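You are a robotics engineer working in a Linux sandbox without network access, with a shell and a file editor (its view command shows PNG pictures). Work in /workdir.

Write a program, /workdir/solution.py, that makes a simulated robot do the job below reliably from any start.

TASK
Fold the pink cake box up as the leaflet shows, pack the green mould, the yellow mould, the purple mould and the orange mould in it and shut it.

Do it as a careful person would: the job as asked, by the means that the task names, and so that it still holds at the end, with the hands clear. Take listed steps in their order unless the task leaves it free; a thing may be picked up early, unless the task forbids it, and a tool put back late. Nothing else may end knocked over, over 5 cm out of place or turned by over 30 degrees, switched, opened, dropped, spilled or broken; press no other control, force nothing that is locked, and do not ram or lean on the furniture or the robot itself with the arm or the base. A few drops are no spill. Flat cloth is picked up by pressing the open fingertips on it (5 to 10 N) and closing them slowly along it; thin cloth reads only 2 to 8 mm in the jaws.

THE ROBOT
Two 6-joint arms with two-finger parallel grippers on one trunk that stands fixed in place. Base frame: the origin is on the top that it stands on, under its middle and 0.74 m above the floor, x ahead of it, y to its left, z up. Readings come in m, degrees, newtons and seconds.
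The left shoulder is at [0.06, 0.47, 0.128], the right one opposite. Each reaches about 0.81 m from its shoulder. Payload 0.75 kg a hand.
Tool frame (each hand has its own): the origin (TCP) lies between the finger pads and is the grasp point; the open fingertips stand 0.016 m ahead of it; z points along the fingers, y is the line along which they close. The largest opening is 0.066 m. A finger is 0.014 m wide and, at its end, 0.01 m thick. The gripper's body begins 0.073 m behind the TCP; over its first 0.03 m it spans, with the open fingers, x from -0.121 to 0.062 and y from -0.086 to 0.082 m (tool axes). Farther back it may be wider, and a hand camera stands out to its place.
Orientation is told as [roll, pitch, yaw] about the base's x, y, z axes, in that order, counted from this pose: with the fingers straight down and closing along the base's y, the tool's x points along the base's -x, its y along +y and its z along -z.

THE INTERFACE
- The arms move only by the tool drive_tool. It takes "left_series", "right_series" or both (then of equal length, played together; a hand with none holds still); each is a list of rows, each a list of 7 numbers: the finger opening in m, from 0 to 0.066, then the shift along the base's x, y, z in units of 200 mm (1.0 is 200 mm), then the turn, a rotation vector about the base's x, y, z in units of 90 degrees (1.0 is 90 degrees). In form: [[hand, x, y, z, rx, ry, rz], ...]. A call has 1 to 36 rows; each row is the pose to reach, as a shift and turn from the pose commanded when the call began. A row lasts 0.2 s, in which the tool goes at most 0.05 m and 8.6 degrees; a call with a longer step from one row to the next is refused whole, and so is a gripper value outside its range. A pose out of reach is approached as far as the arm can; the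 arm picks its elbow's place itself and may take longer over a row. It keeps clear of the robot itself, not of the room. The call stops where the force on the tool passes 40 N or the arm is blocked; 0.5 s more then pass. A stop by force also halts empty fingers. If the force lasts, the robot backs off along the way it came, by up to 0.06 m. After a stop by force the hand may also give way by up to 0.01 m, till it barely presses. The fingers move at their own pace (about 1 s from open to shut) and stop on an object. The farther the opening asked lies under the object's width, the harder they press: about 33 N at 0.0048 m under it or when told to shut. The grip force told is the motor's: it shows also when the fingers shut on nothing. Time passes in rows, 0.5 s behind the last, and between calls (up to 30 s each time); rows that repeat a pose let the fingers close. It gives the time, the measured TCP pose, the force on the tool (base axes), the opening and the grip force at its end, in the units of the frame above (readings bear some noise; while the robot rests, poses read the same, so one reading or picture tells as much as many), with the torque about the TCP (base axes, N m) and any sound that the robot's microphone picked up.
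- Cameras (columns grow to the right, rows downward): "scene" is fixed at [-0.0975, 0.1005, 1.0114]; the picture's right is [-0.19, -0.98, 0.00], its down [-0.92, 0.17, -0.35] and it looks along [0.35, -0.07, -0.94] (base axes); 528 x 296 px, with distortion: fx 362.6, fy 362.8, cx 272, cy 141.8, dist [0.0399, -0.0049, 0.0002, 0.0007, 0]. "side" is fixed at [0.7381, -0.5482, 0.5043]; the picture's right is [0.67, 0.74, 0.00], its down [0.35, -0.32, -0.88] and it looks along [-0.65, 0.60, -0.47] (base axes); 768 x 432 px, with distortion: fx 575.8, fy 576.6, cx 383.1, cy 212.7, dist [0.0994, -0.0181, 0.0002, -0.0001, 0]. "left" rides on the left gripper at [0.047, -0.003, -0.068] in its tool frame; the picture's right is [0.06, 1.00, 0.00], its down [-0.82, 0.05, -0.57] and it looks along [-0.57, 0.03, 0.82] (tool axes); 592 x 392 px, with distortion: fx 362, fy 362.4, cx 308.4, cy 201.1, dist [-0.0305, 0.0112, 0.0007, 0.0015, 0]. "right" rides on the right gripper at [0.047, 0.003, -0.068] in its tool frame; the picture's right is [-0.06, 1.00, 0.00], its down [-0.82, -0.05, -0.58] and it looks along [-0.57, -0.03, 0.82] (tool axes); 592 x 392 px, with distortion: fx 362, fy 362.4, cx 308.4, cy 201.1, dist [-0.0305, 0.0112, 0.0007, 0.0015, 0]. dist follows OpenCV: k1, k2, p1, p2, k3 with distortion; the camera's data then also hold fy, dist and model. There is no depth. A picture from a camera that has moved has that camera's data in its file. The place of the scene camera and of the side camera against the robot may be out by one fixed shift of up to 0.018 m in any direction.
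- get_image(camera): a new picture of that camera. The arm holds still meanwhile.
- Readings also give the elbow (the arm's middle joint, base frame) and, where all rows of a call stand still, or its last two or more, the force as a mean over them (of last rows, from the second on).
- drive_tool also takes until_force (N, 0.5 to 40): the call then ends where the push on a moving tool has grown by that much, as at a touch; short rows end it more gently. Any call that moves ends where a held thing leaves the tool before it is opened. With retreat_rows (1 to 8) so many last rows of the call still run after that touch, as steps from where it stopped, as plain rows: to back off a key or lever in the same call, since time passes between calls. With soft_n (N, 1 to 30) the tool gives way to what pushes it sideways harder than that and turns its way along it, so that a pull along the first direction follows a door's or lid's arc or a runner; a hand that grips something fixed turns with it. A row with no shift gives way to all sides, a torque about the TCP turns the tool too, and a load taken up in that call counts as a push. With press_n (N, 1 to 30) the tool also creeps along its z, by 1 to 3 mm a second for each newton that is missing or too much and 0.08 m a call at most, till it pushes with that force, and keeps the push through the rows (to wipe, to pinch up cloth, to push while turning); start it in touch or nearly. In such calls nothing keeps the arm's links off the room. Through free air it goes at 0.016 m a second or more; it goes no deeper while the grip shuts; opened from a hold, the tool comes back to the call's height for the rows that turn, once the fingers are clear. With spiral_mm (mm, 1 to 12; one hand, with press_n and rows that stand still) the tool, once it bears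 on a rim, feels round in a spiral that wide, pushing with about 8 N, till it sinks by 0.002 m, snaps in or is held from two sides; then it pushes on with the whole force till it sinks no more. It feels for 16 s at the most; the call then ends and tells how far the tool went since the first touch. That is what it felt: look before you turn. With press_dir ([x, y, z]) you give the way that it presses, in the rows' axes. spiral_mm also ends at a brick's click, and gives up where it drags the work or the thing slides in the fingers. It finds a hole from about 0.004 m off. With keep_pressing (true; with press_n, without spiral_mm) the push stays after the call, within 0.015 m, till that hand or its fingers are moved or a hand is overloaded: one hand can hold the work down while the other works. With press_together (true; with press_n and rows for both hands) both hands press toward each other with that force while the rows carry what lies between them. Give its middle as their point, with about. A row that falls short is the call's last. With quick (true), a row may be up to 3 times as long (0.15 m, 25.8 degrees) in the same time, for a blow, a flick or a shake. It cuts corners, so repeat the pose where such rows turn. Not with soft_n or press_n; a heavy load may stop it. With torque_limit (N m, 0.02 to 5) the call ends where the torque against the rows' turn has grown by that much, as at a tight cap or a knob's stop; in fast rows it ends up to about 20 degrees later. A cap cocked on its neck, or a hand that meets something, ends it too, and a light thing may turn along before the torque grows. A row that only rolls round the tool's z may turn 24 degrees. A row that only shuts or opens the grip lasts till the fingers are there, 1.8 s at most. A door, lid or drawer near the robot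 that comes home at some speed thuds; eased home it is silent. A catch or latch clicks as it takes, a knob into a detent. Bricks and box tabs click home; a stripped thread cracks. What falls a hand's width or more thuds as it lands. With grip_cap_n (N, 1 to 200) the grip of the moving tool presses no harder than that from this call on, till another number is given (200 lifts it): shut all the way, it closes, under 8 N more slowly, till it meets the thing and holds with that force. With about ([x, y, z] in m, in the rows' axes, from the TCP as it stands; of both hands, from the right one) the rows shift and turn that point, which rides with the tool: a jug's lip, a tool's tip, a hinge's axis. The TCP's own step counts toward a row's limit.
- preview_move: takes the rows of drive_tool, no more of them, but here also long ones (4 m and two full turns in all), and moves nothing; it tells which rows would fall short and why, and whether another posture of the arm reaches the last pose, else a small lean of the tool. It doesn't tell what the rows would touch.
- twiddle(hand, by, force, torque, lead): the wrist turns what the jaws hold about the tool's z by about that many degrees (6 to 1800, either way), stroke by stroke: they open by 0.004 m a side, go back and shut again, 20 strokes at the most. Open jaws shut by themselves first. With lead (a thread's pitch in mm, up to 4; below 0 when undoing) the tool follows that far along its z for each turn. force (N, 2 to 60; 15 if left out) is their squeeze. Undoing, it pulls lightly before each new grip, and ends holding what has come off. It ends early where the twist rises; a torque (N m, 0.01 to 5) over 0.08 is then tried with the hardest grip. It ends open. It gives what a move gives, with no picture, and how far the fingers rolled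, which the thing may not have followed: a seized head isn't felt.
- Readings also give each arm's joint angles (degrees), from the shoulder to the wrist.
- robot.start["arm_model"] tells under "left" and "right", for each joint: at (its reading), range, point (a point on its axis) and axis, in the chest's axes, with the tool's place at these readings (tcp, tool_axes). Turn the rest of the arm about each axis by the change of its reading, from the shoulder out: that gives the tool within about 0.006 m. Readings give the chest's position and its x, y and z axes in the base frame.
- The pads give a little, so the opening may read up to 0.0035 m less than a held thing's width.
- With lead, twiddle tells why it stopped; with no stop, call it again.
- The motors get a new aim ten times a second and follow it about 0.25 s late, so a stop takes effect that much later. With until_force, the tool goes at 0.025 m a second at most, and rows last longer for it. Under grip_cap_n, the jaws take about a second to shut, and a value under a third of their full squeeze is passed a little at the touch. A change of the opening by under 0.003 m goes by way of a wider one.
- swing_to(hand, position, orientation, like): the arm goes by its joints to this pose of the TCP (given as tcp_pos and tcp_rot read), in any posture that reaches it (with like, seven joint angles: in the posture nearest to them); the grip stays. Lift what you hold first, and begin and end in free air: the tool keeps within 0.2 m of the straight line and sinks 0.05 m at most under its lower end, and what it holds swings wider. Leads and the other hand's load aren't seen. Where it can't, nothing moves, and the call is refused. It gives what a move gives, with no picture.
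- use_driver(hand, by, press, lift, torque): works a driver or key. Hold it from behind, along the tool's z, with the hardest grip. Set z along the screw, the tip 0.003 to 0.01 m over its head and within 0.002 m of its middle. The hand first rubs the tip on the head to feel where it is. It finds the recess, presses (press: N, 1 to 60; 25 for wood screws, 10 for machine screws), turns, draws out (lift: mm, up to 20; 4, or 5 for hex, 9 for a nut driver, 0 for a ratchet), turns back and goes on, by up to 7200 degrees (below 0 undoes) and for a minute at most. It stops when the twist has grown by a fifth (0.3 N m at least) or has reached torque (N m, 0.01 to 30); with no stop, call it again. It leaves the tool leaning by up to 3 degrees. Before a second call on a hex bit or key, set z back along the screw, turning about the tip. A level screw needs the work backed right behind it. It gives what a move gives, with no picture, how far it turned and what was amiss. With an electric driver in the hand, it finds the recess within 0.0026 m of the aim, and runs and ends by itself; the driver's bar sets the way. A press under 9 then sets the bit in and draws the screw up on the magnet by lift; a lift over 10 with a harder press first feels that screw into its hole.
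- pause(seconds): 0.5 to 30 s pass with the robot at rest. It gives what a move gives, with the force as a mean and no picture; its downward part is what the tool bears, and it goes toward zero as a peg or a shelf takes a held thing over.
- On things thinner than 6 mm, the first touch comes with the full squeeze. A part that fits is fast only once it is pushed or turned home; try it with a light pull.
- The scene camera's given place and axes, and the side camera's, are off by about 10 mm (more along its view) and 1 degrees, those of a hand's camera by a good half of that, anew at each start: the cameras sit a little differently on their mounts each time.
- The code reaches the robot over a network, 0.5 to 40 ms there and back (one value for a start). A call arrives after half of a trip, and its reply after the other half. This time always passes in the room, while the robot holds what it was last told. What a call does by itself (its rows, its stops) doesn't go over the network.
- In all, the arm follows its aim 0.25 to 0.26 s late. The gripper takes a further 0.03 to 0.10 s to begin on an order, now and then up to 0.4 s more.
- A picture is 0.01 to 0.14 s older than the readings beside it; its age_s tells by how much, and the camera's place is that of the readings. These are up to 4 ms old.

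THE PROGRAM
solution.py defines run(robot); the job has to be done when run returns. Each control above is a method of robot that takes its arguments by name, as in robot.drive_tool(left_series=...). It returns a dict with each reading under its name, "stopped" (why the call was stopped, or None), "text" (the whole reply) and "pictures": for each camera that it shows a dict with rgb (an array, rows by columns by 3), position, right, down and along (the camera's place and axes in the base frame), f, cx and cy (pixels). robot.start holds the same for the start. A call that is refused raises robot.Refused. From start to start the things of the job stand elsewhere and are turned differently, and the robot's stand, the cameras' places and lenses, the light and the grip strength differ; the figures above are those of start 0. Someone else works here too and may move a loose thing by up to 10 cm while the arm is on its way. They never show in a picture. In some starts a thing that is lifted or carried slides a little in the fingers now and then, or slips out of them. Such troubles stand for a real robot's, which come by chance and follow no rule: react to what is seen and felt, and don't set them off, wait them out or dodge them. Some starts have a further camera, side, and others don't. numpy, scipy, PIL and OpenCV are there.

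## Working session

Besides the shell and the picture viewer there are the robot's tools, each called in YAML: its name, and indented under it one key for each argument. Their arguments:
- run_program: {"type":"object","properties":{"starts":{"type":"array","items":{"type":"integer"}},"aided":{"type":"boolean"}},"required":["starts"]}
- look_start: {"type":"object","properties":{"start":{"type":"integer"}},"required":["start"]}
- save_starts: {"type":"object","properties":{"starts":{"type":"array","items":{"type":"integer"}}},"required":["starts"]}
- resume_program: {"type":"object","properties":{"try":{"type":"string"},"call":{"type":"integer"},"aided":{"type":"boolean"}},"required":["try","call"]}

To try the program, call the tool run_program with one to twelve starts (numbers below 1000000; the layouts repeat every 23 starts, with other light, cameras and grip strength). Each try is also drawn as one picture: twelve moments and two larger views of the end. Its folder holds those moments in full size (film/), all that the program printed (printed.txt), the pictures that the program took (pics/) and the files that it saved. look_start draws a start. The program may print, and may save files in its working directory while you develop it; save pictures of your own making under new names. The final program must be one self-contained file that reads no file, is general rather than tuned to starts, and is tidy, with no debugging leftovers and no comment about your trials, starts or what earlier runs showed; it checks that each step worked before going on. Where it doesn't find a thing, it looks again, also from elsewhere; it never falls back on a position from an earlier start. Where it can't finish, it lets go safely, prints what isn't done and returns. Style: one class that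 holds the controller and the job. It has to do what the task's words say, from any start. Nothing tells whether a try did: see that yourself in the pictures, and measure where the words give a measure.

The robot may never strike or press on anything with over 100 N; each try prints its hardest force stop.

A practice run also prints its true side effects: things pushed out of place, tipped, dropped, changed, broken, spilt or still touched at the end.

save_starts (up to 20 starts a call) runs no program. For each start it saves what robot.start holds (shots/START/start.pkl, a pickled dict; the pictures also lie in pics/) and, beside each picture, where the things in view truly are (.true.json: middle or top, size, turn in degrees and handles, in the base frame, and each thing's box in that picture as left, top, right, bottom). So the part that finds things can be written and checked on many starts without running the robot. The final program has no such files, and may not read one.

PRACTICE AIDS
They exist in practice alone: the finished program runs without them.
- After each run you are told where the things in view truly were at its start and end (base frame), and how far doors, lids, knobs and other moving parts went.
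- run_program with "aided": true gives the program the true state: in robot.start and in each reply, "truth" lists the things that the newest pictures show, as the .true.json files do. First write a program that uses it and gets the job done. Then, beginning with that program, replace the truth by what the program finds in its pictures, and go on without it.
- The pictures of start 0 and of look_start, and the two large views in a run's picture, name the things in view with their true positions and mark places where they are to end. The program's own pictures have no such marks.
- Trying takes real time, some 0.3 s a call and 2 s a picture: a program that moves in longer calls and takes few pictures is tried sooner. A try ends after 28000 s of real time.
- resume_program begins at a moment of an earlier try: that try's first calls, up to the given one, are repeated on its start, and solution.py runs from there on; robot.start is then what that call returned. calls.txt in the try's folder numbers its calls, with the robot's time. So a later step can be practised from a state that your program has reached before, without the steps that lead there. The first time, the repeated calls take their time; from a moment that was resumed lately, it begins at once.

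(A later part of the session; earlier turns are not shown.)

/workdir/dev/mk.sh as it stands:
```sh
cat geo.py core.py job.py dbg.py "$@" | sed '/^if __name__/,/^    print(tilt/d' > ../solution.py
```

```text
truly, parts that move: pink cake box left inner wall turns from 90 (shut) to 0 (open) degrees: 0 at the start, 0 to 111.6 on the way, 94.2 at the end; pink cake box left wall top turns from 90 (shut) to 0 (open) degrees: 0 at the start, 0 to 98.6 on the way, 85 at the end; pink cake box left outer wall turns from 90 (shut) to 0 (open) degrees: -0 at the start, -0 to 90.6 on the way, 89.5 at the end; pink cake box left front ear turns from 90 (shut) to 0 (open) degrees: -0 at the start, -25.6 to 158.2 on the way, 89.5 at the end; pink cake box left back ear turns from 90 (shut) to 0 (open) degrees: 0 at the start, -36.5 to 140.5 on the way, 89.5 at the end; pink cake box left lid wing turns from 90 (shut) to 0 (open) degrees: 0 at the start, 0 to 157.8 on the way, 91.1 at the end; pink cake box back wall turns from 90 (shut) to 0 (open) degrees: -0 at the start, -0.1 to 154.8 on the way, 91.4 at the end; pink cake box front wall turns from 90 (shut) to 0 (open) degrees: -0 at the start, -0 to 147.1 on the way, 88.9 at the end
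The box is packed and shut.;

start 234: the program ran to its end; ended at 1080 s after 442 calls; force stops 0; side effects: none; picture: runs/079_start234/film.png
truly, at the start (base frame, m): pink cake box middle [0.21, -0.105, 0.002], turned 67.0 degrees; mould middle [0.106, 0.249, 0.02], turned -68.0 degrees; pink cake box inside top [0.206, -0.104, 0.003], turned 67.0 degrees; mould middle [0.137, 0.171, 0.02], turned -61.0 degrees; mould middle [0.184, 0.28, 0.02], turned -54.0 degrees; mould middle [0.215, 0.202, 0.02], turned -47.0 degrees; pink cake box right outer wall middle [0.264, 0.02, 0.002], turned to -0.0 degrees (shut 90.0, open 0.0); pink cake box right front ear middle [0.335, -0.019, 0.002], turned to -0.0 degrees (shut 90.0, open 0.0); pink cake box right wall top middle [0.276, 0.049, 0.002], turned to 0.0 degrees (shut 90.0, open 0.0); pink cake box right inner wall middle [0.288, 0.077, 0.002], turned to 0.0 degrees (shut 90.0, open 0.0); pink cake box right back ear middle [0.186, 0.045, 0.002], turned to 0.0 degrees (shut 90.0, open 0.0); pink cake box front wall middle [0.285, -0.137, 0.002], turned to -0.0 degrees (shut 90.0, open 0.0); pink cake box back wall middle [0.134, -0.073, 0.002], turned to -0.0 degrees (shut 90.0, open 0.0); pink cake box right lid wing middle [0.106, 0.067, 0.002], turned to 0.0 degrees (shut 90.0, open 0.0); pink cake box lid middle [0.061, -0.042, 0.002], turned to -0.0 degrees (shut 90.0, open 0.0); pink cake box left front ear middle [0.234, -0.255, 0.002], turned to -0.0 degrees (shut 90.0, open 0.0)
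truly, at the end (base frame, m): pink cake box middle [0.265, 0.028, 0.002], turned 89.0 degrees; pink cake box right wall top middle [0.266, 0.133, 0.058], turned to 84.6 degrees (shut 90.0, open 0.0); small white board middle [0.159, 0.224, 0.005], turned -68.0 degrees; pink cake box right front ear middle [0.297, 0.132, 0.029], turned to 89.5 degrees (shut 90.0, open 0.0); pink cake box right outer wall middle [0.266, 0.136, 0.03], turned to 89.5 degrees (shut 90.0, open 0.0); pink cake box right inner wall middle [0.266, 0.129, 0.031], turned to 94.7 degrees (shut 90.0, open 0.0); pink cake box right lid wing middle [0.265, 0.123, 0.035], turned to 93.8 degrees (shut 90.0, open 0.0); pink cake box left wall top middle [0.263, -0.078, 0.058], turned to 86.8 degrees (shut 90.0, open 0.0); pink cake box left outer wall middle [0.263, -0.081, 0.03], turned to 89.5 degrees (shut 90.0, open 0.0); pink cake box left inner wall middle [0.263, -0.074, 0.03], turned to 92.5 degrees (shut 90.0, open 0.0); pink cake box lid middle [0.264, 0.028, 0.055], turned to 91.1 degrees (shut 90.0, open 0.0); pink cake box front wall middle [0.319, 0.027, 0.029], turned to 88.7 degrees (shut 90.0, open 0.0); pink cake box tuck flap middle [0.316, 0.027, 0.028], turned to 88.4 degrees (shut 90.0, open 0.0); pink cake box back wall middle [0.211, 0.028, 0.03], turned to 91.4 degrees (shut 90.0, open 0.0)
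truly, parts that move: pink cake box right outer wall turns from 90 (shut) to 0 (open) degrees: -0 at the start, -0 to 90.6 on the way, 89.5 at the end; pink cake box right front ear turns from 90 (shut) to 0 (open) degrees: -0 at the start, -25.4 to 154.9 on the way, 89.5 at the end; pink cake box right wall top turns from 90 (shut) to 0 (open) degrees: 0 at the start, 0 to 98 on the way, 84.6 at the end; pink cake box right inner wall turns from 90 (shut) to 0 (open) degrees: 0 at the start, 0 to 111.1 on the way, 94.7 at the end; pink cake box right back ear turns from 90 (shut) to 0 (open) degrees: 0 at the start, -57.8 to 143.5 on the way, 89.5 at the end; pink cake box front wall turns from 90 (shut) to 0 (open) degrees: -0 at the start, -0 to 147.1 on the way, 88.7 at the end; pink cake box back wall turns from 90 (shut) to 0 (open) degrees: -0 at the start, -0.2 to 156.1 on the way, 91.4 at the end; pink cake box right lid wing turns from 90 (shut) to 0 (open) degrees: 0 at the start, 0 to 157.7 on the way, 93.8 at the end
The box is packed and shut.;

start 237: the program ran to its end; ended at 1005 s after 434 calls; force stops 0; side effects: none; picture: runs/079_start237/film.png
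truly, at the start (base frame, m): pink cake box middle [0.22, -0.085, 0.002], turned 117.0 degrees; mould middle [0.264, 0.313, 0.02], turned 45.0 degrees; pink cake box inside top [0.216, -0.087, 0.003], turned 117.0 degrees; mould middle [0.323, 0.372, 0.02], turned 52.0 degrees; mould middle [0.205, 0.373, 0.02], turned 59.0 degrees; mould middle [0.264, 0.432, 0.02], turned 66.0 degrees; small white board middle [0.264, 0.373, 0.005], turned 45.0 degrees; pink cake box left inner wall middle [0.309, -0.263, 0.002], turned to 0.0 degrees (shut 90.0, open 0.0); pink cake box left wall top middle [0.295, -0.235, 0.002], turned to 0.0 degrees (shut 90.0, open 0.0); pink cake box left outer wall middle [0.281, -0.207, 0.002], turned to -0.0 degrees (shut 90.0, open 0.0); pink cake box left back ear middle [0.205, -0.236, 0.002], turned to 0.0 degrees (shut 90.0, open 0.0); pink cake box left front ear middle [0.349, -0.164, 0.002], turned to -0.0 degrees (shut 90.0, open 0.0); pink cake box left lid wing middle [0.127, -0.264, 0.002], turned to 0.0 degrees (shut 90.0, open 0.0); pink cake box right front ear middle [0.234, 0.066, 0.002], turned to -0.0 degrees (shut 90.0, open 0.0); pink cake box right inner wall middle [0.13, 0.092, 0.002], turned to 0.0 degrees (shut 90.0, open 0.0); pink cake box right wall top middle [0.144, 0.065, 0.002], turned to 0.0 degrees (shut 90.0, open 0.0)
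truly, at the end (base frame, m): pink cake box middle [0.265, 0.024, 0.002], turned 90.0 degrees; small white board middle [0.264, 0.373, 0.005], turned 45.0 degrees; pink cake box right wall top middle [0.264, 0.129, 0.058], turned to 84.6 degrees (shut 90.0, open 0.0); pink cake box right front ear middle [0.295, 0.129, 0.029], turned to 89.5 degrees (shut 90.0, open 0.0); pink cake box right outer wall middle [0.264, 0.133, 0.03], turned to 89.5 degrees (shut 90.0, open 0.0); pink cake box right inner wall middle [0.264, 0.126, 0.031], turned to 94.6 degrees (shut 90.0, open 0.0); pink cake box right lid wing middle [0.264, 0.121, 0.035], turned to 91.7 degrees (shut 90.0, open 0.0); pink cake box left wall top middle [0.265, -0.081, 0.058], turned to 85.8 degrees (shut 90.0, open 0.0); pink cake box left outer wall middle [0.265, -0.084, 0.03], turned to 89.5 degrees (shut 90.0, open 0.0); pink cake box left inner wall middle [0.265, -0.077, 0.031], turned to 93.5 degrees (shut 90.0, open 0.0); pink cake box left lid wing middle [0.265, -0.072, 0.035], turned to 92.6 degrees (shut 90.0, open 0.0); pink cake box lid middle [0.265, 0.024, 0.055], turned to 91.1 degrees (shut 90.0, open 0.0); pink cake box front wall middle [0.319, 0.024, 0.029], turned to 88.5 degrees (shut 90.0, open 0.0); pink cake box tuck flap middle [0.316, 0.024, 0.028], turned to 88.4 degrees (shut 90.0, open 0.0); pink cake box back wall middle [0.211, 0.024, 0.03], turned to 91.4 degrees (shut 90.0, open 0.0)
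truly, parts that move: pink cake box left inner wall turns from 90 (shut) to 0 (open) degrees: 0 at the start, 0 to 112.1 on the way, 93.5 at the end; pink cake box left wall top turns from 90 (shut) to 0 (open) degrees: 0 at the start, 0 to 98.7 on the way, 85.8 at the end; pink cake box left outer wall turns from 90 (shut) to 0 (open) degrees: -0 at the start, -0 to 90.6 on the way, 89.5 at the end; pink cake box left back ear turns from 90 (shut) to 0 (open) degrees: 0 at the start, -35.3 to 144 on the way, 89.5 at the end; pink cake box left front ear turns from 90 (shut) to 0 (open) degrees: -0 at the start, -27.6 to 158.1 on the way, 89.5 at the end; pink cake box left lid wing turns from 90 (shut) to 0 (open) degrees: 0 at the start, 0 to 156.8 on the way, 92.6 at the end; pink cake box right front ear turns from 90 (shut) to 0 (open) degrees: -0 at the start, -27.6 to 156 on the way, 89.5 at the end; pink cake box right inner wall turns from 90 (shut) to 0 (open) degrees: 0 at the start, 0 to 111.7 on the way, 94.6 at the end
The box is packed and shut.;

start 239: the program ran to its end; ended at 1030 s after 434 calls; force stops 0; side effects: none; picture: runs/079_start239/film.png
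truly, at the start (base frame, m): pink cake box middle [0.29, 0.056, 0.002], turned 105.0 degrees; mould middle [0.124, 0.333, 0.021], turned -166.0 degrees; pink cake box inside top [0.287, 0.055, 0.003], turned 105.0 degrees; mould middle [0.042, 0.313, 0.021], turned -159.0 degrees; mould middle [0.143, 0.251, 0.021], turned -152.0 degrees; mould middle [0.062, 0.231, 0.021], turned -145.0 degrees; pink cake box right inner wall middle [0.239, 0.248, 0.002], turned to 0.0 degrees (shut 90.0, open 0.0); pink cake box right wall top middle [0.247, 0.218, 0.002], turned to -0.0 degrees (shut 90.0, open 0.0); pink cake box right front ear middle [0.335, 0.201, 0.002], turned to -0.0 degrees (shut 90.0, open 0.0); pink cake box right outer wall middle [0.255, 0.188, 0.002], turned to -0.0 degrees (shut 90.0, open 0.0); pink cake box right back ear middle [0.179, 0.159, 0.002], turned to 0.0 degrees (shut 90.0, open 0.0); small white board middle [0.093, 0.282, 0.005], turned -166.0 degrees; pink cake box left inner wall middle [0.342, -0.136, 0.002], turned to -0.0 degrees (shut 90.0, open 0.0); pink cake box front wall middle [0.369, 0.077, 0.002], turned to -0.0 degrees (shut 90.0, open 0.0); pink cake box right lid wing middle [0.102, 0.127, 0.002], turned to 0.0 degrees (shut 90.0, open 0.0); pink cake box left wall top middle [0.334, -0.106, 0.002], turned to -0.0 degrees (shut 90.0, open 0.0)
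truly, at the end (base frame, m): pink cake box middle [0.266, 0.023, 0.002], turned 90.0 degrees; pink cake box right wall top middle [0.266, 0.128, 0.058], turned to 85.5 degrees (shut 90.0, open 0.0); pink cake box right front ear middle [0.297, 0.128, 0.029], turned to 89.5 degrees (shut 90.0, open 0.0); pink cake box right outer wall middle [0.266, 0.132, 0.03], turned to 89.5 degrees (shut 90.0, open 0.0); small white board middle [0.093, 0.282, 0.005], turned -167.0 degrees; pink cake box right inner wall middle [0.266, 0.125, 0.031], turned to 93.8 degrees (shut 90.0, open 0.0); pink cake box right lid wing middle [0.265, 0.12, 0.035], turned to 90.4 degrees (shut 90.0, open 0.0); pink cake box left wall top middle [0.266, -0.082, 0.058], turned to 86.4 degrees (shut 90.0, open 0.0); pink cake box left outer wall middle [0.266, -0.085, 0.03], turned to 89.5 degrees (shut 90.0, open 0.0); pink cake box left inner wall middle [0.266, -0.078, 0.03], turned to 92.9 degrees (shut 90.0, open 0.0); pink cake box lid middle [0.266, 0.023, 0.055], turned to 91.1 degrees (shut 90.0, open 0.0); pink cake box front wall middle [0.321, 0.023, 0.029], turned to 88.4 degrees (shut 90.0, open 0.0); pink cake box tuck flap middle [0.317, 0.023, 0.028], turned to 88.4 degrees (shut 90.0, open 0.0); pink cake box back wall middle [0.213, 0.023, 0.03], turned to 91.4 degrees (shut 90.0, open 0.0)
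truly, parts that move: pink cake box right inner wall turns from 90 (shut) to 0 (open) degrees: 0 at the start, 0 to 110.6 on the way, 93.8 at the end; pink cake box right wall top turns from 90 (shut) to 0 (open) degrees: -0 at the start, -0 to 98.9 on the way, 85.5 at the end; pink cake box right front ear turns from 90 (shut) to 0 (open) degrees: -0 at the start, -26 to 155.8 on the way, 89.5 at the end; pink cake box right outer wall turns from 90 (shut) to 0 (open) degrees: -0 at the start, -0 to 90.6 on the way, 89.5 at the end; pink cake box right back ear turns from 90 (shut) to 0 (open) degrees: 0 at the start, -58.3 to 147.1 on the way, 89.5 at the end; pink cake box left inner wall turns from 90 (shut) to 0 (open) degrees: -0 at the start, -0 to 111 on the way, 92.9 at the end; pink cake box front wall turns from 90 (shut) to 0 (open) degrees: -0 at the start, -0 to 147.3 on the way, 88.4 at the end; pink cake box right lid wing turns from 90 (shut) to 0 (open) degrees: 0 at the start, 0 to 155.5 on the way, 90.4 at the end
The box is packed and shut.;

start 245: the program ran to its end; ended at 1007 s after 430 calls; force stops 0; side effects: none; picture: runs/079_start245/film.png
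truly, at the start (base frame, m): pink cake box middle [0.245, -0.081, 0.002], turned 79.0 degrees; mould middle [0.057, 0.333, 0.02], turned -99.0 degrees; pink cake box inside top [0.241, -0.08, 0.003], turned 79.0 degrees; mould middle [0.044, 0.25, 0.02], turned -92.0 degrees; mould middle [0.14, 0.319, 0.02], turned -85.0 degrees; mould middle [0.127, 0.237, 0.02], turned -78.0 degrees; pink cake box left front ear middle [0.299, -0.223, 0.002], turned to -0.0 degrees (shut 90.0, open 0.0); pink cake box left inner wall middle [0.206, -0.276, 0.002], turned to 0.0 degrees (shut 90.0, open 0.0); pink cake box left wall top middle [0.212, -0.246, 0.002], turned to 0.0 degrees (shut 90.0, open 0.0); small white board middle [0.092, 0.285, 0.005], turned -99.0 degrees; pink cake box left outer wall middle [0.218, -0.215, 0.002], turned to -0.0 degrees (shut 90.0, open 0.0); pink cake box right inner wall middle [0.283, 0.114, 0.002], turned to 0.0 degrees (shut 90.0, open 0.0); pink cake box right wall top middle [0.277, 0.083, 0.002], turned to 0.0 degrees (shut 90.0, open 0.0); pink cake box right outer wall middle [0.271, 0.053, 0.002], turned to -0.0 degrees (shut 90.0, open 0.0); pink cake box left back ear middle [0.14, -0.192, 0.002], turned to 0.0 degrees (shut 90.0, open 0.0); pink cake box front wall middle [0.325, -0.097, 0.002], turned to -0.0 degrees (shut 90.0, open 0.0)
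truly, at the end (base frame, m): pink cake box middle [0.266, 0.017, 0.002], turned 88.0 degrees; pink cake box right wall top middle [0.27, 0.123, 0.058], turned to 82.0 degrees (shut 90.0, open 0.0); pink cake box right front ear middle [0.301, 0.121, 0.029], turned to 89.5 degrees (shut 90.0, open 0.0); pink cake box right outer wall middle [0.27, 0.126, 0.03], turned to 89.6 degrees (shut 90.0, open 0.0); pink cake box right inner wall middle [0.27, 0.119, 0.031], turned to 97.2 degrees (shut 90.0, open 0.0); pink cake box right lid wing middle [0.269, 0.114, 0.035], turned to 90.7 degrees (shut 90.0, open 0.0); small white board middle [0.092, 0.285, 0.005], turned -99.0 degrees; pink cake box left wall top middle [0.263, -0.088, 0.058], turned to 85.6 degrees (shut 90.0, open 0.0); pink cake box left outer wall middle [0.263, -0.091, 0.03], turned to 89.5 degrees (shut 90.0, open 0.0); pink cake box left inner wall middle [0.263, -0.084, 0.031], turned to 93.6 degrees (shut 90.0, open 0.0); pink cake box lid middle [0.266, 0.017, 0.055], turned to 91.1 degrees (shut 90.0, open 0.0); pink cake box front wall middle [0.321, 0.016, 0.029], turned to 88.5 degrees (shut 90.0, open 0.0); pink cake box tuck flap middle [0.318, 0.016, 0.028], turned to 88.4 degrees (shut 90.0, open 0.0); pink cake box back wall middle [0.213, 0.019, 0.03], turned to 91.4 degrees (shut 90.0, open 0.0)
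truly, parts that move: pink cake box left front ear turns from 90 (shut) to 0 (open) degrees: -0 at the start, -26.1 to 156.1 on the way, 89.5 at the end; pink cake box left inner wall turns from 90 (shut) to 0 (open) degrees: 0 at the start, 0 to 110.6 on the way, 93.6 at the end; pink cake box left wall top turns from 90 (shut) to 0 (open) degrees: 0 at the start, 0 to 97.9 on the way, 85.6 at the end; pink cake box left outer wall turns from 90 (shut) to 0 (open) degrees: -0 at the start, -0 to 90.6 on the way, 89.5 at the end; pink cake box right inner wall turns from 90 (shut) to 0 (open) degrees: 0 at the start, 0 to 111 on the way, 97.2 at the end; pink cake box right wall top turns from 90 (shut) to 0 (open) degrees: 0 at the start, 0 to 98.4 on the way, 82 at the end; pink cake box right outer wall turns from 90 (shut) to 0 (open) degrees: -0 at the start, -0 to 90.5 on the way, 89.6 at the end; pink cake box left back ear turns from 90 (shut) to 0 (open) degrees: 0 at the start, -33.6 to 143.8 on the way, 89.5 at the end
The box is packed and shut.;

start 247: the program ran to its end; ended at 1015 s after 433 calls; force stops 0; side effects: none; picture: runs/079_start247/film.png
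truly, at the start (base frame, m): pink cake box middle [0.242, -0.057, 0.002], turned 114.0 degrees; mould middle [0.198, 0.243, 0.02], turned -8.0 degrees; pink cake box inside top [0.239, -0.059, 0.003], turned 114.0 degrees; mould middle [0.281, 0.232, 0.02], turned -1.0 degrees; mould middle [0.209, 0.326, 0.02], turned 6.0 degrees; mould middle [0.292, 0.315, 0.02], turned 13.0 degrees; pink cake box left inner wall middle [0.323, -0.239, 0.002], turned to 0.0 degrees (shut 90.0, open 0.0); small white board middle [0.245, 0.279, 0.005], turned -8.0 degrees; pink cake box left wall top middle [0.311, -0.211, 0.002], turned to 0.0 degrees (shut 90.0, open 0.0); pink cake box left outer wall middle [0.298, -0.182, 0.002], turned to -0.0 degrees (shut 90.0, open 0.0); pink cake box left back ear middle [0.221, -0.207, 0.002], turned to 0.0 degrees (shut 90.0, open 0.0); pink cake box left front ear middle [0.368, -0.142, 0.002], turned to -0.0 degrees (shut 90.0, open 0.0); pink cake box left lid wing middle [0.141, -0.231, 0.002], turned to 0.0 degrees (shut 90.0, open 0.0)
truly, at the end (base frame, m): pink cake box middle [0.267, 0.02, 0.002], turned 89.0 degrees; small white board middle [0.245, 0.279, 0.005], turned -8.0 degrees; pink cake box right wall top middle [0.269, 0.125, 0.058], turned to 84.9 degrees (shut 90.0, open 0.0); pink cake box right front ear middle [0.3, 0.124, 0.029], turned to 89.5 degrees (shut 90.0, open 0.0); pink cake box right outer wall middle [0.269, 0.128, 0.03], turned to 89.5 degrees (shut 90.0, open 0.0); pink cake box right inner wall middle [0.269, 0.121, 0.031], turned to 94.4 degrees (shut 90.0, open 0.0); pink cake box right lid wing middle [0.268, 0.115, 0.035], turned to 93.9 degrees (shut 90.0, open 0.0); pink cake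 box left wall top middle [0.266, -0.086, 0.058], turned to 86.4 degrees (shut 90.0, open 0.0); pink cake box left outer wall middle [0.266, -0.089, 0.03], turned to 89.5 degrees (shut 90.0, open 0.0); pink cake box left inner wall middle [0.266, -0.082, 0.03], turned to 92.9 degrees (shut 90.0, open 0.0); pink cake box lid middle [0.267, 0.02, 0.055], turned to 91.1 degrees (shut 90.0, open 0.0); pink cake box front wall middle [0.322, 0.019, 0.029], turned to 87.9 degrees (shut 90.0, open 0.0); pink cake box tuck flap middle [0.319, 0.019, 0.028], turned to 88.4 degrees (shut 90.0, open 0.0); pink cake box back wall middle [0.214, 0.02, 0.03], turned to 91.4 degrees (shut 90.0, open 0.0)
truly, parts that move: pink cake box left inner wall turns from 90 (shut) to 0 (open) degrees: 0 at the start, 0 to 110.9 on the way, 92.9 at the end; pink cake box left wall top turns from 90 (shut) to 0 (open) degrees: 0 at the start, 0 to 98 on the way, 86.4 at the end; pink cake box left outer wall turns from 90 (shut) to 0 (open) degrees: -0 at the start, -0 to 90.6 on the way, 89.5 at the end; pink cake box left back ear turns from 90 (shut) to 0 (open) degrees: 0 at the start, -38.4 to 144.7 on the way, 89.5 at the end; pink cake box left front ear turns from 90 (shut) to 0 (open) degrees: -0 at the start, -27.2 to 156.4 on the way, 89.4 at the end; pink cake box left lid wing turns from 90 (shut) to 0 (open) degrees: 0 at the start, 0 to 156.4 on the way, 92.7 at the end; pink cake box back wall turns from 90 (shut) to 0 (open) degrees: -0 at the start, -0.2 to 155.5 on the way, 91.4 at the end; pink cake box lid turns from 90 (shut) to 0 (open) degrees: -0 at the start, -9.1 to 91.2 on the way, 91.1 at the end
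The box is packed and shut.;

start 251: the program ran to its end; ended at 1068 s after 453 calls; force stops 0; side effects: none; picture: runs/079_start251/film.png
truly, at the start (base frame, m): pink cake box middle [0.194, -0.116, 0.002], turned 99.0 degrees; mould middle [0.068, 0.169, 0.02], turned 49.0 degrees; pink cake box inside top [0.19, -0.116, 0.003], turned 99.0 degrees; mould middle [0.122, 0.233, 0.02], turned 56.0 degrees; mould middle [0.004, 0.224, 0.02], turned 63.0 degrees; mould middle [0.059, 0.287, 0.02], turned 70.0 degrees; pink cake box left inner wall middle [0.226, -0.312, 0.002], turned to 0.0 degrees (shut 90.0, open 0.0); pink cake box left wall top middle [0.221, -0.282, 0.002], turned to 0.0 degrees (shut 90.0, open 0.0); pink cake box left front ear middle [0.294, -0.23, 0.002], turned to -0.0 degrees (shut 90.0, open 0.0); pink cake box left outer wall middle [0.216, -0.251, 0.002], turned to -0.0 degrees (shut 90.0, open 0.0); pink cake box left back ear middle [0.135, -0.256, 0.002], turned to 0.0 degrees (shut 90.0, open 0.0); small white board middle [0.063, 0.228, 0.005], turned 49.0 degrees; pink cake box front wall middle [0.275, -0.103, 0.002], turned to -0.0 degrees (shut 90.0, open 0.0); pink cake box right inner wall middle [0.163, 0.08, 0.002], turned to 0.0 degrees (shut 90.0, open 0.0)
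truly, at the end (base frame, m): pink cake box middle [0.256, 0.025, 0.002], turned 90.0 degrees; pink cake box right wall top middle [0.255, 0.13, 0.058], turned to 86.4 degrees (shut 90.0, open 0.0); pink cake box right front ear middle [0.286, 0.13, 0.029], turned to 89.5 degrees (shut 90.0, open 0.0); pink cake box right outer wall middle [0.255, 0.133, 0.03], turned to 89.5 degrees (shut 90.0, open 0.0); pink cake box right inner wall middle [0.255, 0.126, 0.03], turned to 92.9 degrees (shut 90.0, open 0.0); pink cake box right lid wing middle [0.255, 0.122, 0.035], turned to 90.8 degrees (shut 90.0, open 0.0); pink cake box left wall top middle [0.257, -0.08, 0.058], turned to 86.3 degrees (shut 90.0, open 0.0); pink cake box left outer wall middle [0.257, -0.084, 0.03], turned to 89.5 degrees (shut 90.0, open 0.0); pink cake box left inner wall middle [0.257, -0.077, 0.03], turned to 93.0 degrees (shut 90.0, open 0.0); small white board middle [0.06, 0.223, 0.005], turned 49.0 degrees; pink cake box left lid wing middle [0.256, -0.071, 0.035], turned to 91.9 degrees (shut 90.0, open 0.0); pink cake box lid middle [0.256, 0.025, 0.055], turned to 91.1 degrees (shut 90.0, open 0.0); pink cake box front wall middle [0.311, 0.025, 0.029], turned to 88.3 degrees (shut 90.0, open 0.0); pink cake box tuck flap middle [0.307, 0.025, 0.028], turned to 88.4 degrees (shut 90.0, open 0.0); pink cake box back wall middle [0.203, 0.024, 0.03], turned to 91.4 degrees (shut 90.0, open 0.0)
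truly, parts that move: pink cake box left inner wall turns from 90 (shut) to 0 (open) degrees: 0 at the start, 0 to 111.3 on the way, 93 at the end; pink cake box left wall top turns from 90 (shut) to 0 (open) degrees: 0 at the start, 0 to 98.7 on the way, 86.3 at the end; pink cake box left front ear turns from 90 (shut) to 0 (open) degrees: -0 at the start, -26.9 to 156.4 on the way, 89.5 at the end; pink cake box left outer wall turns from 90 (shut) to 0 (open) degrees: -0 at the start, -0 to 90.6 on the way, 89.5 at the end; pink cake box left back ear turns from 90 (shut) to 0 (open) degrees: 0 at the start, -39.1 to 145.6 on the way, 89.5 at the end; pink cake box front wall turns from 90 (shut) to 0 (open) degrees: -0 at the start, -0 to 147.6 on the way, 88.3 at the end; pink cake box right inner wall turns from 90 (shut) to 0 (open) degrees: 0 at the start, 0 to 110.8 on the way, 92.9 at the end; pink cake box left lid wing turns from 90 (shut) to 0 (open) degrees: 0 at the start, 0 to 155.4 on the way, 91.9 at the end
Trouble with getting the yellow mould packed: the yellow mould is no longer where it was; The box is packed and shut.;
```

```bash
cd /workdir; for n in 56 59 232 234 237 239 245 247 251; do echo -n "$n"; grep -a "SHUT" runs/079_start$n/log.txt | sed 's/ e[-0-9]*,[-0-9]*//g' | cut -c7-330; done; for n in 230 242 246; do echo "== $n"; sed -n '/^lid_shut/,$p' runs/079_start$n/log.txt | grep -a -v "left the tool" | sed 's/ top[+-]=[^ ]*//g; s/ i[+-]=[^ ]*//g; s/ be[+-]=[^ ]*//g' | cut -c1-330 | awk '!/look/ || ++k%1==0' | head -40; done; grep -a "tight prop\|!!" runs/079_*/log.txt | cut -c1-150 | head
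```

```text
56 -1/68 x273y-1 | -0/78 x273y-1 | 13/96 x273y-1 | 20/115 x274y-1 | 33/130 x274y-1 | 46/124 x274y-1 | 62/126 x270y-1 | 72/102 x261y-1 | 76/100 x262y-1 | 80/98 x262y-1 | 86/93 x264y-1 | 91/88 x264y-1
59 -1/69 x268y0 | -0/79 x268y0 | 10/108 x268y0 | 20/118 x268y0 | 31/128 x269y-1 | 44/122 x269y-1 | 60/121 x267y-1 | 68/112 x265y-1 | 73/103 x265y-1 | 78/99 x266y-1 | 86/94 x266y-1 | 91/88 x267y-1
232 -1/69 x266y0 | -0/77 x266y0 | 14/96 x266y0 | 18/112 x266y0 | 28/122 x267y0 | 44/125 x267y0 | 58/119 x262y0 | 70/102 x256y0 | 74/101 x257y0 | 79/98 x257y0 | 84/95 x259y0 | 91/88 x259y0
234 -1/67 x269y0 | 0/75 x269y0 | 11/103 x269y0 | 20/110 x269y0 | 34/121 x268y0 | 46/114 x265y0 | 61/112 x260y0 | 70/102 x261y0 | 74/101 x261y0 | 79/98 x262y0 | 85/94 x264y-1 | 91/88 x265y-1
237 -0/69 x268y0 | 0/79 x268y0 | 10/102 x268y0 | 20/113 x268y0 | 32/124 x268y0 | 45/118 x266y1 | 60/117 x264y1 | 69/107 x263y1 | 71/102 x263y1 | 77/99 x264y1 | 83/96 x265y0 | 91/88 x265y0
239 -0/71 x267y0 | -0/83 x267y0 | 10/105 x267y0 | 19/119 x268y-1 | 31/126 x269y-1 | 44/122 x268y-1 | 60/121 x267y0 | 68/117 x267y0 | 72/105 x267y0 | 78/99 x267y0 | 85/94 x266y0 | 91/88 x266y0
245 -1/69 x273y-1 | 0/79 x273y-1 | 12/98 x273y-1 | 15/124 x277y-2 | 28/128 x277y-2 | 41/128 x277y-3 | 54/129 x277y-2 | 70/102 x264y-1 | 74/101 x265y-2 | 80/98 x265y-2 | 85/94 x266y-2 | 91/88 x266y-2
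247 -0/70 x267y0 | 0/80 x267y0 | 10/106 x267y0 | 19/118 x268y-1 | 29/126 x269y-1 | 42/125 x268y-1 | 58/125 x266y-1 | 67/118 x265y0 | 71/110 x266y0 | 78/99 x267y-1 | 84/95 x268y0 | 91/88 x268y0
251 -0/70 x261y0 | 0/81 x261y0 | 11/103 x261y0 | 20/116 x261y0 | 33/125 x261y1 | 44/117 x260y1 | 60/119 x255y1 | 70/107 x254y1 | 74/101 x255y1 | 79/98 x256y0 | 85/94 x256y0 | 91/88 x256y0
== 230
lid_shut #379
  look33 0.93 t961 (269 21 -0) err[0.1 1.  0.7]
  SHUT -1/69 x269y-1 e-2,-0 | 0/79 x269y-1 e-1,-1 | 9/101 x270y-1 e-3,-2 | 19/119 x270y-1 e-2,-1 | 30/130 x271y-2 e-1,1 | 43/126 x269y-1 e1,2 | 52/95 x270y-1 e-2,1 | 63/88 x270y-2 e-3,1 | 70/83 x271y-2 e1,3 | 74/84 x270y-3 e0,6 | 79/57 x260y-5 e-8,3 | 86/36 x257y-7 e-8,3
  look34 0.88 t1015 (268 24 -8) err[-0.1  2.6  0.7] back=93 lid=51 tuck=58
lid_shut #436
  SHUT 53/62 x268y-9 e1,1 | 55/80 x264y-7 e3,1 | 55/104 x263y-7 e6,1 | 56/104 x262y-6 e7,-2 | 67/105 x261y-5 e9,-5 | 72/101 x262y-6 e5,-4 | 76/100 x263y-6 e2,-2 | 81/97 x263y-6 e2,-1 | 87/93 x266y-6 e-3,-5 | 91/88 x266y-6 e-4,-3
  look35 0.93 t1079 (266 26 -6) err[0.  2.6 0.3] lid=85[91] tuck=90
The box is packed and shut.
== 242
lid_shut #386
  look34 0.92 t960 (195 44 -1) err[1.2 0.5 0.4]
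  look35 0.91 t971 (195 39 -1) err[ 0.4 -2.6  0.3] lid=-3[-1] fe-=95[90]
    tight shut left (50, 1) margin 39@0 room 4@0
  SHUT -1/70 x195y-1 e-2,-0 | -1/78 x195y-1 e-2,-0 | 12/95 x195y-1 e-2,1 | 19/112 x195y-1 e-1,1 | 31/124 x195y-1 e2,2 | 48/129 x193y-1 e2,2 | 55/90 x191y-1 e-3,1 | 67/77 x192y-1 e-2,-1 | 71/76 x193y-1 e0,2 | 75/70 x192y-3 e0,5 | 81/46 x184y-5 e-7,2 | 86/28 x182y-5 e-7,3
  look36 0.87 t1024 (191 43 -7) err[ 0.7 -0.2 -0.2] back=93 lid=52 tuck=50 fe-=95[90]
lid_shut #447
    tight prop right (-120, 15, 180) margin 35@1 room 10@1
  SHUT 54/55 x190y-7 e-0,1 | 55/83 x190y-7 e5,1 | 53/111 x189y-6 e10,2 | 54/108 x188y-5 e10,-2 | 67/107 x186y-4 e10,-4 | 72/102 x185y-4 e5,-3 | 76/100 x185y-4 e1,-1 | 81/97 x185y-4 e1,-1 | 86/93 x185y-4 e-4,-3 | 91/88 x186y-4 e-3,-2
  look37 0.79 t1090 (186 47 -4) err[0.4 0.8 0.1] lid=94[91] tuck=85[88] fe-=95[90]
The box is packed and shut.
== 246
lid_shut #377
  look33 0.95 t974 (267 24 -0) err[ 0.3 -0.5  0.6] lid=-3
  SHUT 0/68 x267y-1 e0,-1 | 1/77 x267y-1 e1,-1 | 12/97 x267y-1 e-1,-1 | 21/117 x269y-1 e-0,1 | 31/121 x270y-1 e3,4 | 47/127 x267y-1 e3,2 | 56/90 x266y-1 e-1,1 | 65/75 x267y-1 e-1,1 | 69/70 x266y-2 e-0,5 | 74/60 x263y-3 e-1,6 | 81/51 x256y-5 e-9,2 | 86/34 x255y-6 e-9,4
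  look34 0.88 t1042 (268 26 -7) err[-0.5  1.5  1. ] back=93 lid=52 tuck=54
lid_shut #432
  SHUT 54/58 x268y-8 e0,1 | 55/78 x265y-6 e5,2 | 57/99 x264y-5 e8,2 | 60/99 x263y-4 e8,-2 | 61/100 x262y-4 e10,4 | 62/97 x262y-4 e5,11 | 71/81 x263y-5 e4,5 | 80/61 x263y-5 e3,0 | 83/50 x265y-5 e-3,0 | 85/31 x265y-5 e-3,4
  look35 0.34 t1107 (332 -37 11) err[3.2 4.2 1.2] back=88[91] tuck=39[46]
  look36 0.48 t1107 (331 -36 11) err[2.3 4.9 0.9] front=67[84] tuck=45 fe-=91
  look37 0.38 t1107 (331 -36 11) err[2.1 4.5 0.8] front=96[84] lid=46[53] fe-=87
  look38 0.33 t1107 (332 -37 11) err[3.  4.1 1.1] front=87[84] lid=47[53]
  look39 0.34 t1107 (332 -37 11) err[3.  4.2 1. ] lid=47[53]
  look40 0.36 t1107 (332 -37 11) err[2.9 4.3 0.9] lid=47[53]
  look41 0.34 t1107 (332 -37 11) err[3.  4.1 1.1] lid=47[53]
  look42 0.38 t1107 (332 -37 11) err[2.9 4.  0.9] lid=46[53]
  look43 0.39 t1107 (331 -37 11) err[2.4 4.  0.9] lid=50[53]
  look44 0.35 t1107 (332 -37 11) err[2.8 4.3 1. ] lid=47[53] tuck=41[46]
  look45 0.36 t1107 (332 -37 11) err[3.2 4.1 0.9] lid=47[53]
  look46 0.95 t1142 (331 -38 11) err[2.  3.4 1.1] lid=53 tuck=46
lid_shut #481
    tight prop right (-135, 35, 180) margin 9@1 room 0@1
    tight shut left (50, 1) margin 5@5 room 11@10
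  SHUT 53/46 x329y10 e-1,4 | 58/66 x326y13 e6,2 | 58/87 x326y14 e12,2 | 61/87 x326y15 e11,-1 | 69/85 x325y16 e15,-2 | 74/77 x325y15 e11,-3 | 78/65 x325y15 e6,-2 | 81/57 x326y15 e2,-0 | 83/48 x327y15 e-4,-0 | 86/27 x327y15 e-4,4
  look47 0.54 t1192 (342 -43 19) err[0.2 6.7 0.4] wing+=88
  look48 0.53 t1192 (342 -43 19) err[-0.1  7.4  0.5] front=79[84] wing-=97[92] o-=86[90]
  look49 0.55 t1192 (342 -43 19) err[-0.2  7.4  0.3] front=83 wing-=98[92]
  look50 0.55 t1192 (342 -44 19) err[0.4 6.5 0.4] wing-=94
  look51 0.53 t1192 (342 -44 19) err[0.5 6.2 0.4] wing+=92[90]
  look52 0.55 t1192 (342 -43 19) err[0.2 6.6 0.4] wing+=87[90]
  look53 0.54 t1192 (342 -44 19) err[0.5 6.4 0.3]
  look54 0.56 t1192 (342 -43 19) err[0.2 6.8 0.4]
  look55 0.53 t1192 (342 -44 19) err[0.4 6.3 0.4] wing+=92[90]
  look56 0.54 t1192 (342 -44 19) err[0.4 6.2 0.3]
  look57 0.54 t1192 (342 -44 19) err[0.5 6.2 0.3]
lid_shut #523
    tight shut left (50, 1) margin 11@5 room 13@10
  SHUT 54/49 x344y19 e-2,-0 | 58/67 x343y19 e7,2 | 56/90 x341y21 e14,2 | 59/90 x340y22 e14,-5 | 63/92 x339y22 e15,4 | 71/81 x339y22 e11,1 | 78/67 x339y22 e8,-2 | 81/56 x339y22 e3,-1 | 83/48 x339y22 e-5,0 | 86/24 x339y22 e-6,3
  look58 0.80 t1279 (342 -44 22) err[-0.2  2.   0.7] back=93 tuck=42
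Not done: the lid shut.
runs/079_start237/log.txt:    !! travel room left -4 park
runs/079_start239/log.txt:    !! travel room left -1 park
runs/079_start242/log.txt:    tight prop right (-120, 15, 180) margin 35@1 room 10@1
runs/079_start246/log.txt:    tight prop right (-135, 35, 180) margin 9@1 room 0@1
```

```bash
cd /workdir/src; ls -la; cat mk.sh; wc -l *.py
```

```text
total 656
drwxr-xr-x 3 agent agent  4096 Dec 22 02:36 .
drwxr-xr-x 9 agent agent  4096 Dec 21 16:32 ..
-rw-r--r-- 1 agent agent  9960 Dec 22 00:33 a_head.py
-rw-r--r-- 1 agent agent 17593 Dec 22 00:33 b_arm.py
-rw-r--r-- 1 agent agent 17319 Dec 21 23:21 c_see.bak
-rw-r--r-- 1 agent agent 18125 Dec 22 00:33 c_see.py
-rw-r--r-- 1 agent agent 62642 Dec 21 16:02 cal.pkl
-rw-r--r-- 1 agent agent 35520 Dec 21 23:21 d_job.bak
-rw-r--r-- 1 agent agent 37509 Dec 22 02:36 d_job.py
-rw-r--r-- 1 agent agent  8871 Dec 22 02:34 dbg.py
-rw-r--r-- 1 agent agent  4968 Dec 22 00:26 dry.py
-rw-r--r-- 1 agent agent 92058 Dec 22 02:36 dsol.py
-rw-r--r-- 1 agent agent  5484 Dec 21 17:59 e1.py
-rw-r--r-- 1 agent agent 19902 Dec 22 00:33 e10.py
-rw-r--r-- 1 agent agent  1330 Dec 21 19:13 e2.py
-rw-r--r-- 1 agent agent 14741 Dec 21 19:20 e3.py
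-rw-r--r-- 1 agent agent  1566 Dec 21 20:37 e4.py
-rw-r--r-- 1 agent agent  5649 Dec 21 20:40 e5.py
-rw-r--r-- 1 agent agent  3386 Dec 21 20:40 e5b.py
-rw-r--r-- 1 agent agent   442 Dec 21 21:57 e6.py
-rw-r--r-- 1 agent agent  2947 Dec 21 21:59 e7.py
-rw-r--r-- 1 agent agent  5604 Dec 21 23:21 e8.py
-rw-r--r-- 1 agent agent  1901 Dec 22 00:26 e9.py
-rw-r--r-- 1 agent agent   510 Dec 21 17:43 ed.py
-rw-r--r-- 1 agent agent   523 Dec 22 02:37 log.txt
-rw-r--r-- 1 agent agent   254 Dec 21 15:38 mk.sh
-rw-r--r-- 1 agent agent  1198 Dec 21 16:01 off.py
drwxr-xr-x 2 agent agent  4096 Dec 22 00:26 ref
-rw-r--r-- 1 agent agent 83187 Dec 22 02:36 sol.py
-rw-r--r-- 1 agent agent  1375 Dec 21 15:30 t1.py
-rw-r--r-- 1 agent agent   435 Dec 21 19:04 t10.py
-rw-r--r-- 1 agent agent  1078 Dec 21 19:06 t11.py
-rw-r--r-- 1 agent agent  1914 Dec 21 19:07 t12.py
-rw-r--r-- 1 agent agent   709 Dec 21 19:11 t13.py
-rw-r--r-- 1 agent agent  1235 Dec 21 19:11 t14.py
-rw-r--r-- 1 agent agent   697 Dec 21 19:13 t15.py
-rw-r--r-- 1 agent agent   913 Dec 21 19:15 t16.py
-rw-r--r-- 1 agent agent  1298 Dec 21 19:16 t17.py
-rw-r--r-- 1 agent agent  1424 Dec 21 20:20 t18.py
-rw-r--r-- 1 agent agent  1379 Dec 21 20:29 t19.py
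-rw-r--r-- 1 agent agent  1240 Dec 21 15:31 t2.py
-rw-r--r-- 1 agent agent   726 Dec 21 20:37 t20.py
-rw-r--r-- 1 agent agent   922 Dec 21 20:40 t21.py
-rw-r--r-- 1 agent agent   991 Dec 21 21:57 t22.py
-rw-r--r-- 1 agent agent  1506 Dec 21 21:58 t23.py
-rw-r--r-- 1 agent agent   316 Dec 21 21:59 t24.py
-rw-r--r-- 1 agent agent   763 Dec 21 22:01 t25.py
-rw-r--r-- 1 agent agent   718 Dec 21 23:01 t26.py
-rw-r--r-- 1 agent agent  1256 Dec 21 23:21 t27.py
-rw-r--r-- 1 agent agent  1302 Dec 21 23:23 t28.py
-rw-r--r-- 1 agent agent   607 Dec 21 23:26 t29.py
-rw-r--r-- 1 agent agent   760 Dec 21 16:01 t3.py
-rw-r--r-- 1 agent agent   416 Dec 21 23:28 t30.py
-rw-r--r-- 1 agent agent  2331 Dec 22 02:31 t31.py
-rw-r--r-- 1 agent agent  2356 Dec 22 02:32 t32.py
-rw-r--r-- 1 agent agent   583 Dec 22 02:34 t33.py
-rw-r--r-- 1 agent agent   648 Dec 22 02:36 t34.py
-rw-r--r-- 1 agent agent  2486 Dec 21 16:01 t4.py
-rw-r--r-- 1 agent agent   551 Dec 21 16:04 t5.py
-rw-r--r-- 1 agent agent   922 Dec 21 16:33 t6.py
-rw-r--r-- 1 agent agent   355 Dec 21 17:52 t7.py
-rw-r--r-- 1 agent agent   440 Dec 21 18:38 t8.py
-rw-r--r-- 1 agent agent   313 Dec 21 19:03 t9.py
cd /workdir/src; cat a_head.py b_arm.py c_see.py d_job.py > sol.py
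if [ "$1" = final ]; then cp sol.py ../solution.py; else cat sol.py dbg.py > dsol.py; cp dsol.py ../solution.py; printf '\n\n%b\n' "${1:-def run(robot): go(robot)}" >> ../solution.py; fi
   241 a_head.py
   349 b_arm.py
   345 c_see.py
   761 d_job.py
   139 dbg.py
    71 dry.py
  1835 dsol.py
   101 e1.py
   299 e10.py
    25 e2.py
   282 e3.py
    23 e4.py
   112 e5.py
    65 e5b.py
     4 e6.py
    42 e7.py
   113 e8.py
    32 e9.py
     7 ed.py
    17 off.py
  1696 sol.py
    19 t1.py
     9 t10.py
    17 t11.py
    32 t12.py
    11 t13.py
    17 t14.py
    11 t15.py
    14 t16.py
    19 t17.py
    17 t18.py
    16 t19.py
    13 t2.py
    17 t20.py
    15 t21.py
    17 t22.py
    25 t23.py
     6 t24.py
    14 t25.py
    13 t26.py
    19 t27.py
    25 t28.py
    11 t29.py
    13 t3.py
     4 t30.py
    34 t31.py
    34 t32.py
    10 t33.py
    10 t34.py
    26 t4.py
     7 t5.py
    10 t6.py
     5 t7.py
    10 t8.py
     6 t9.py
  7085 total
```

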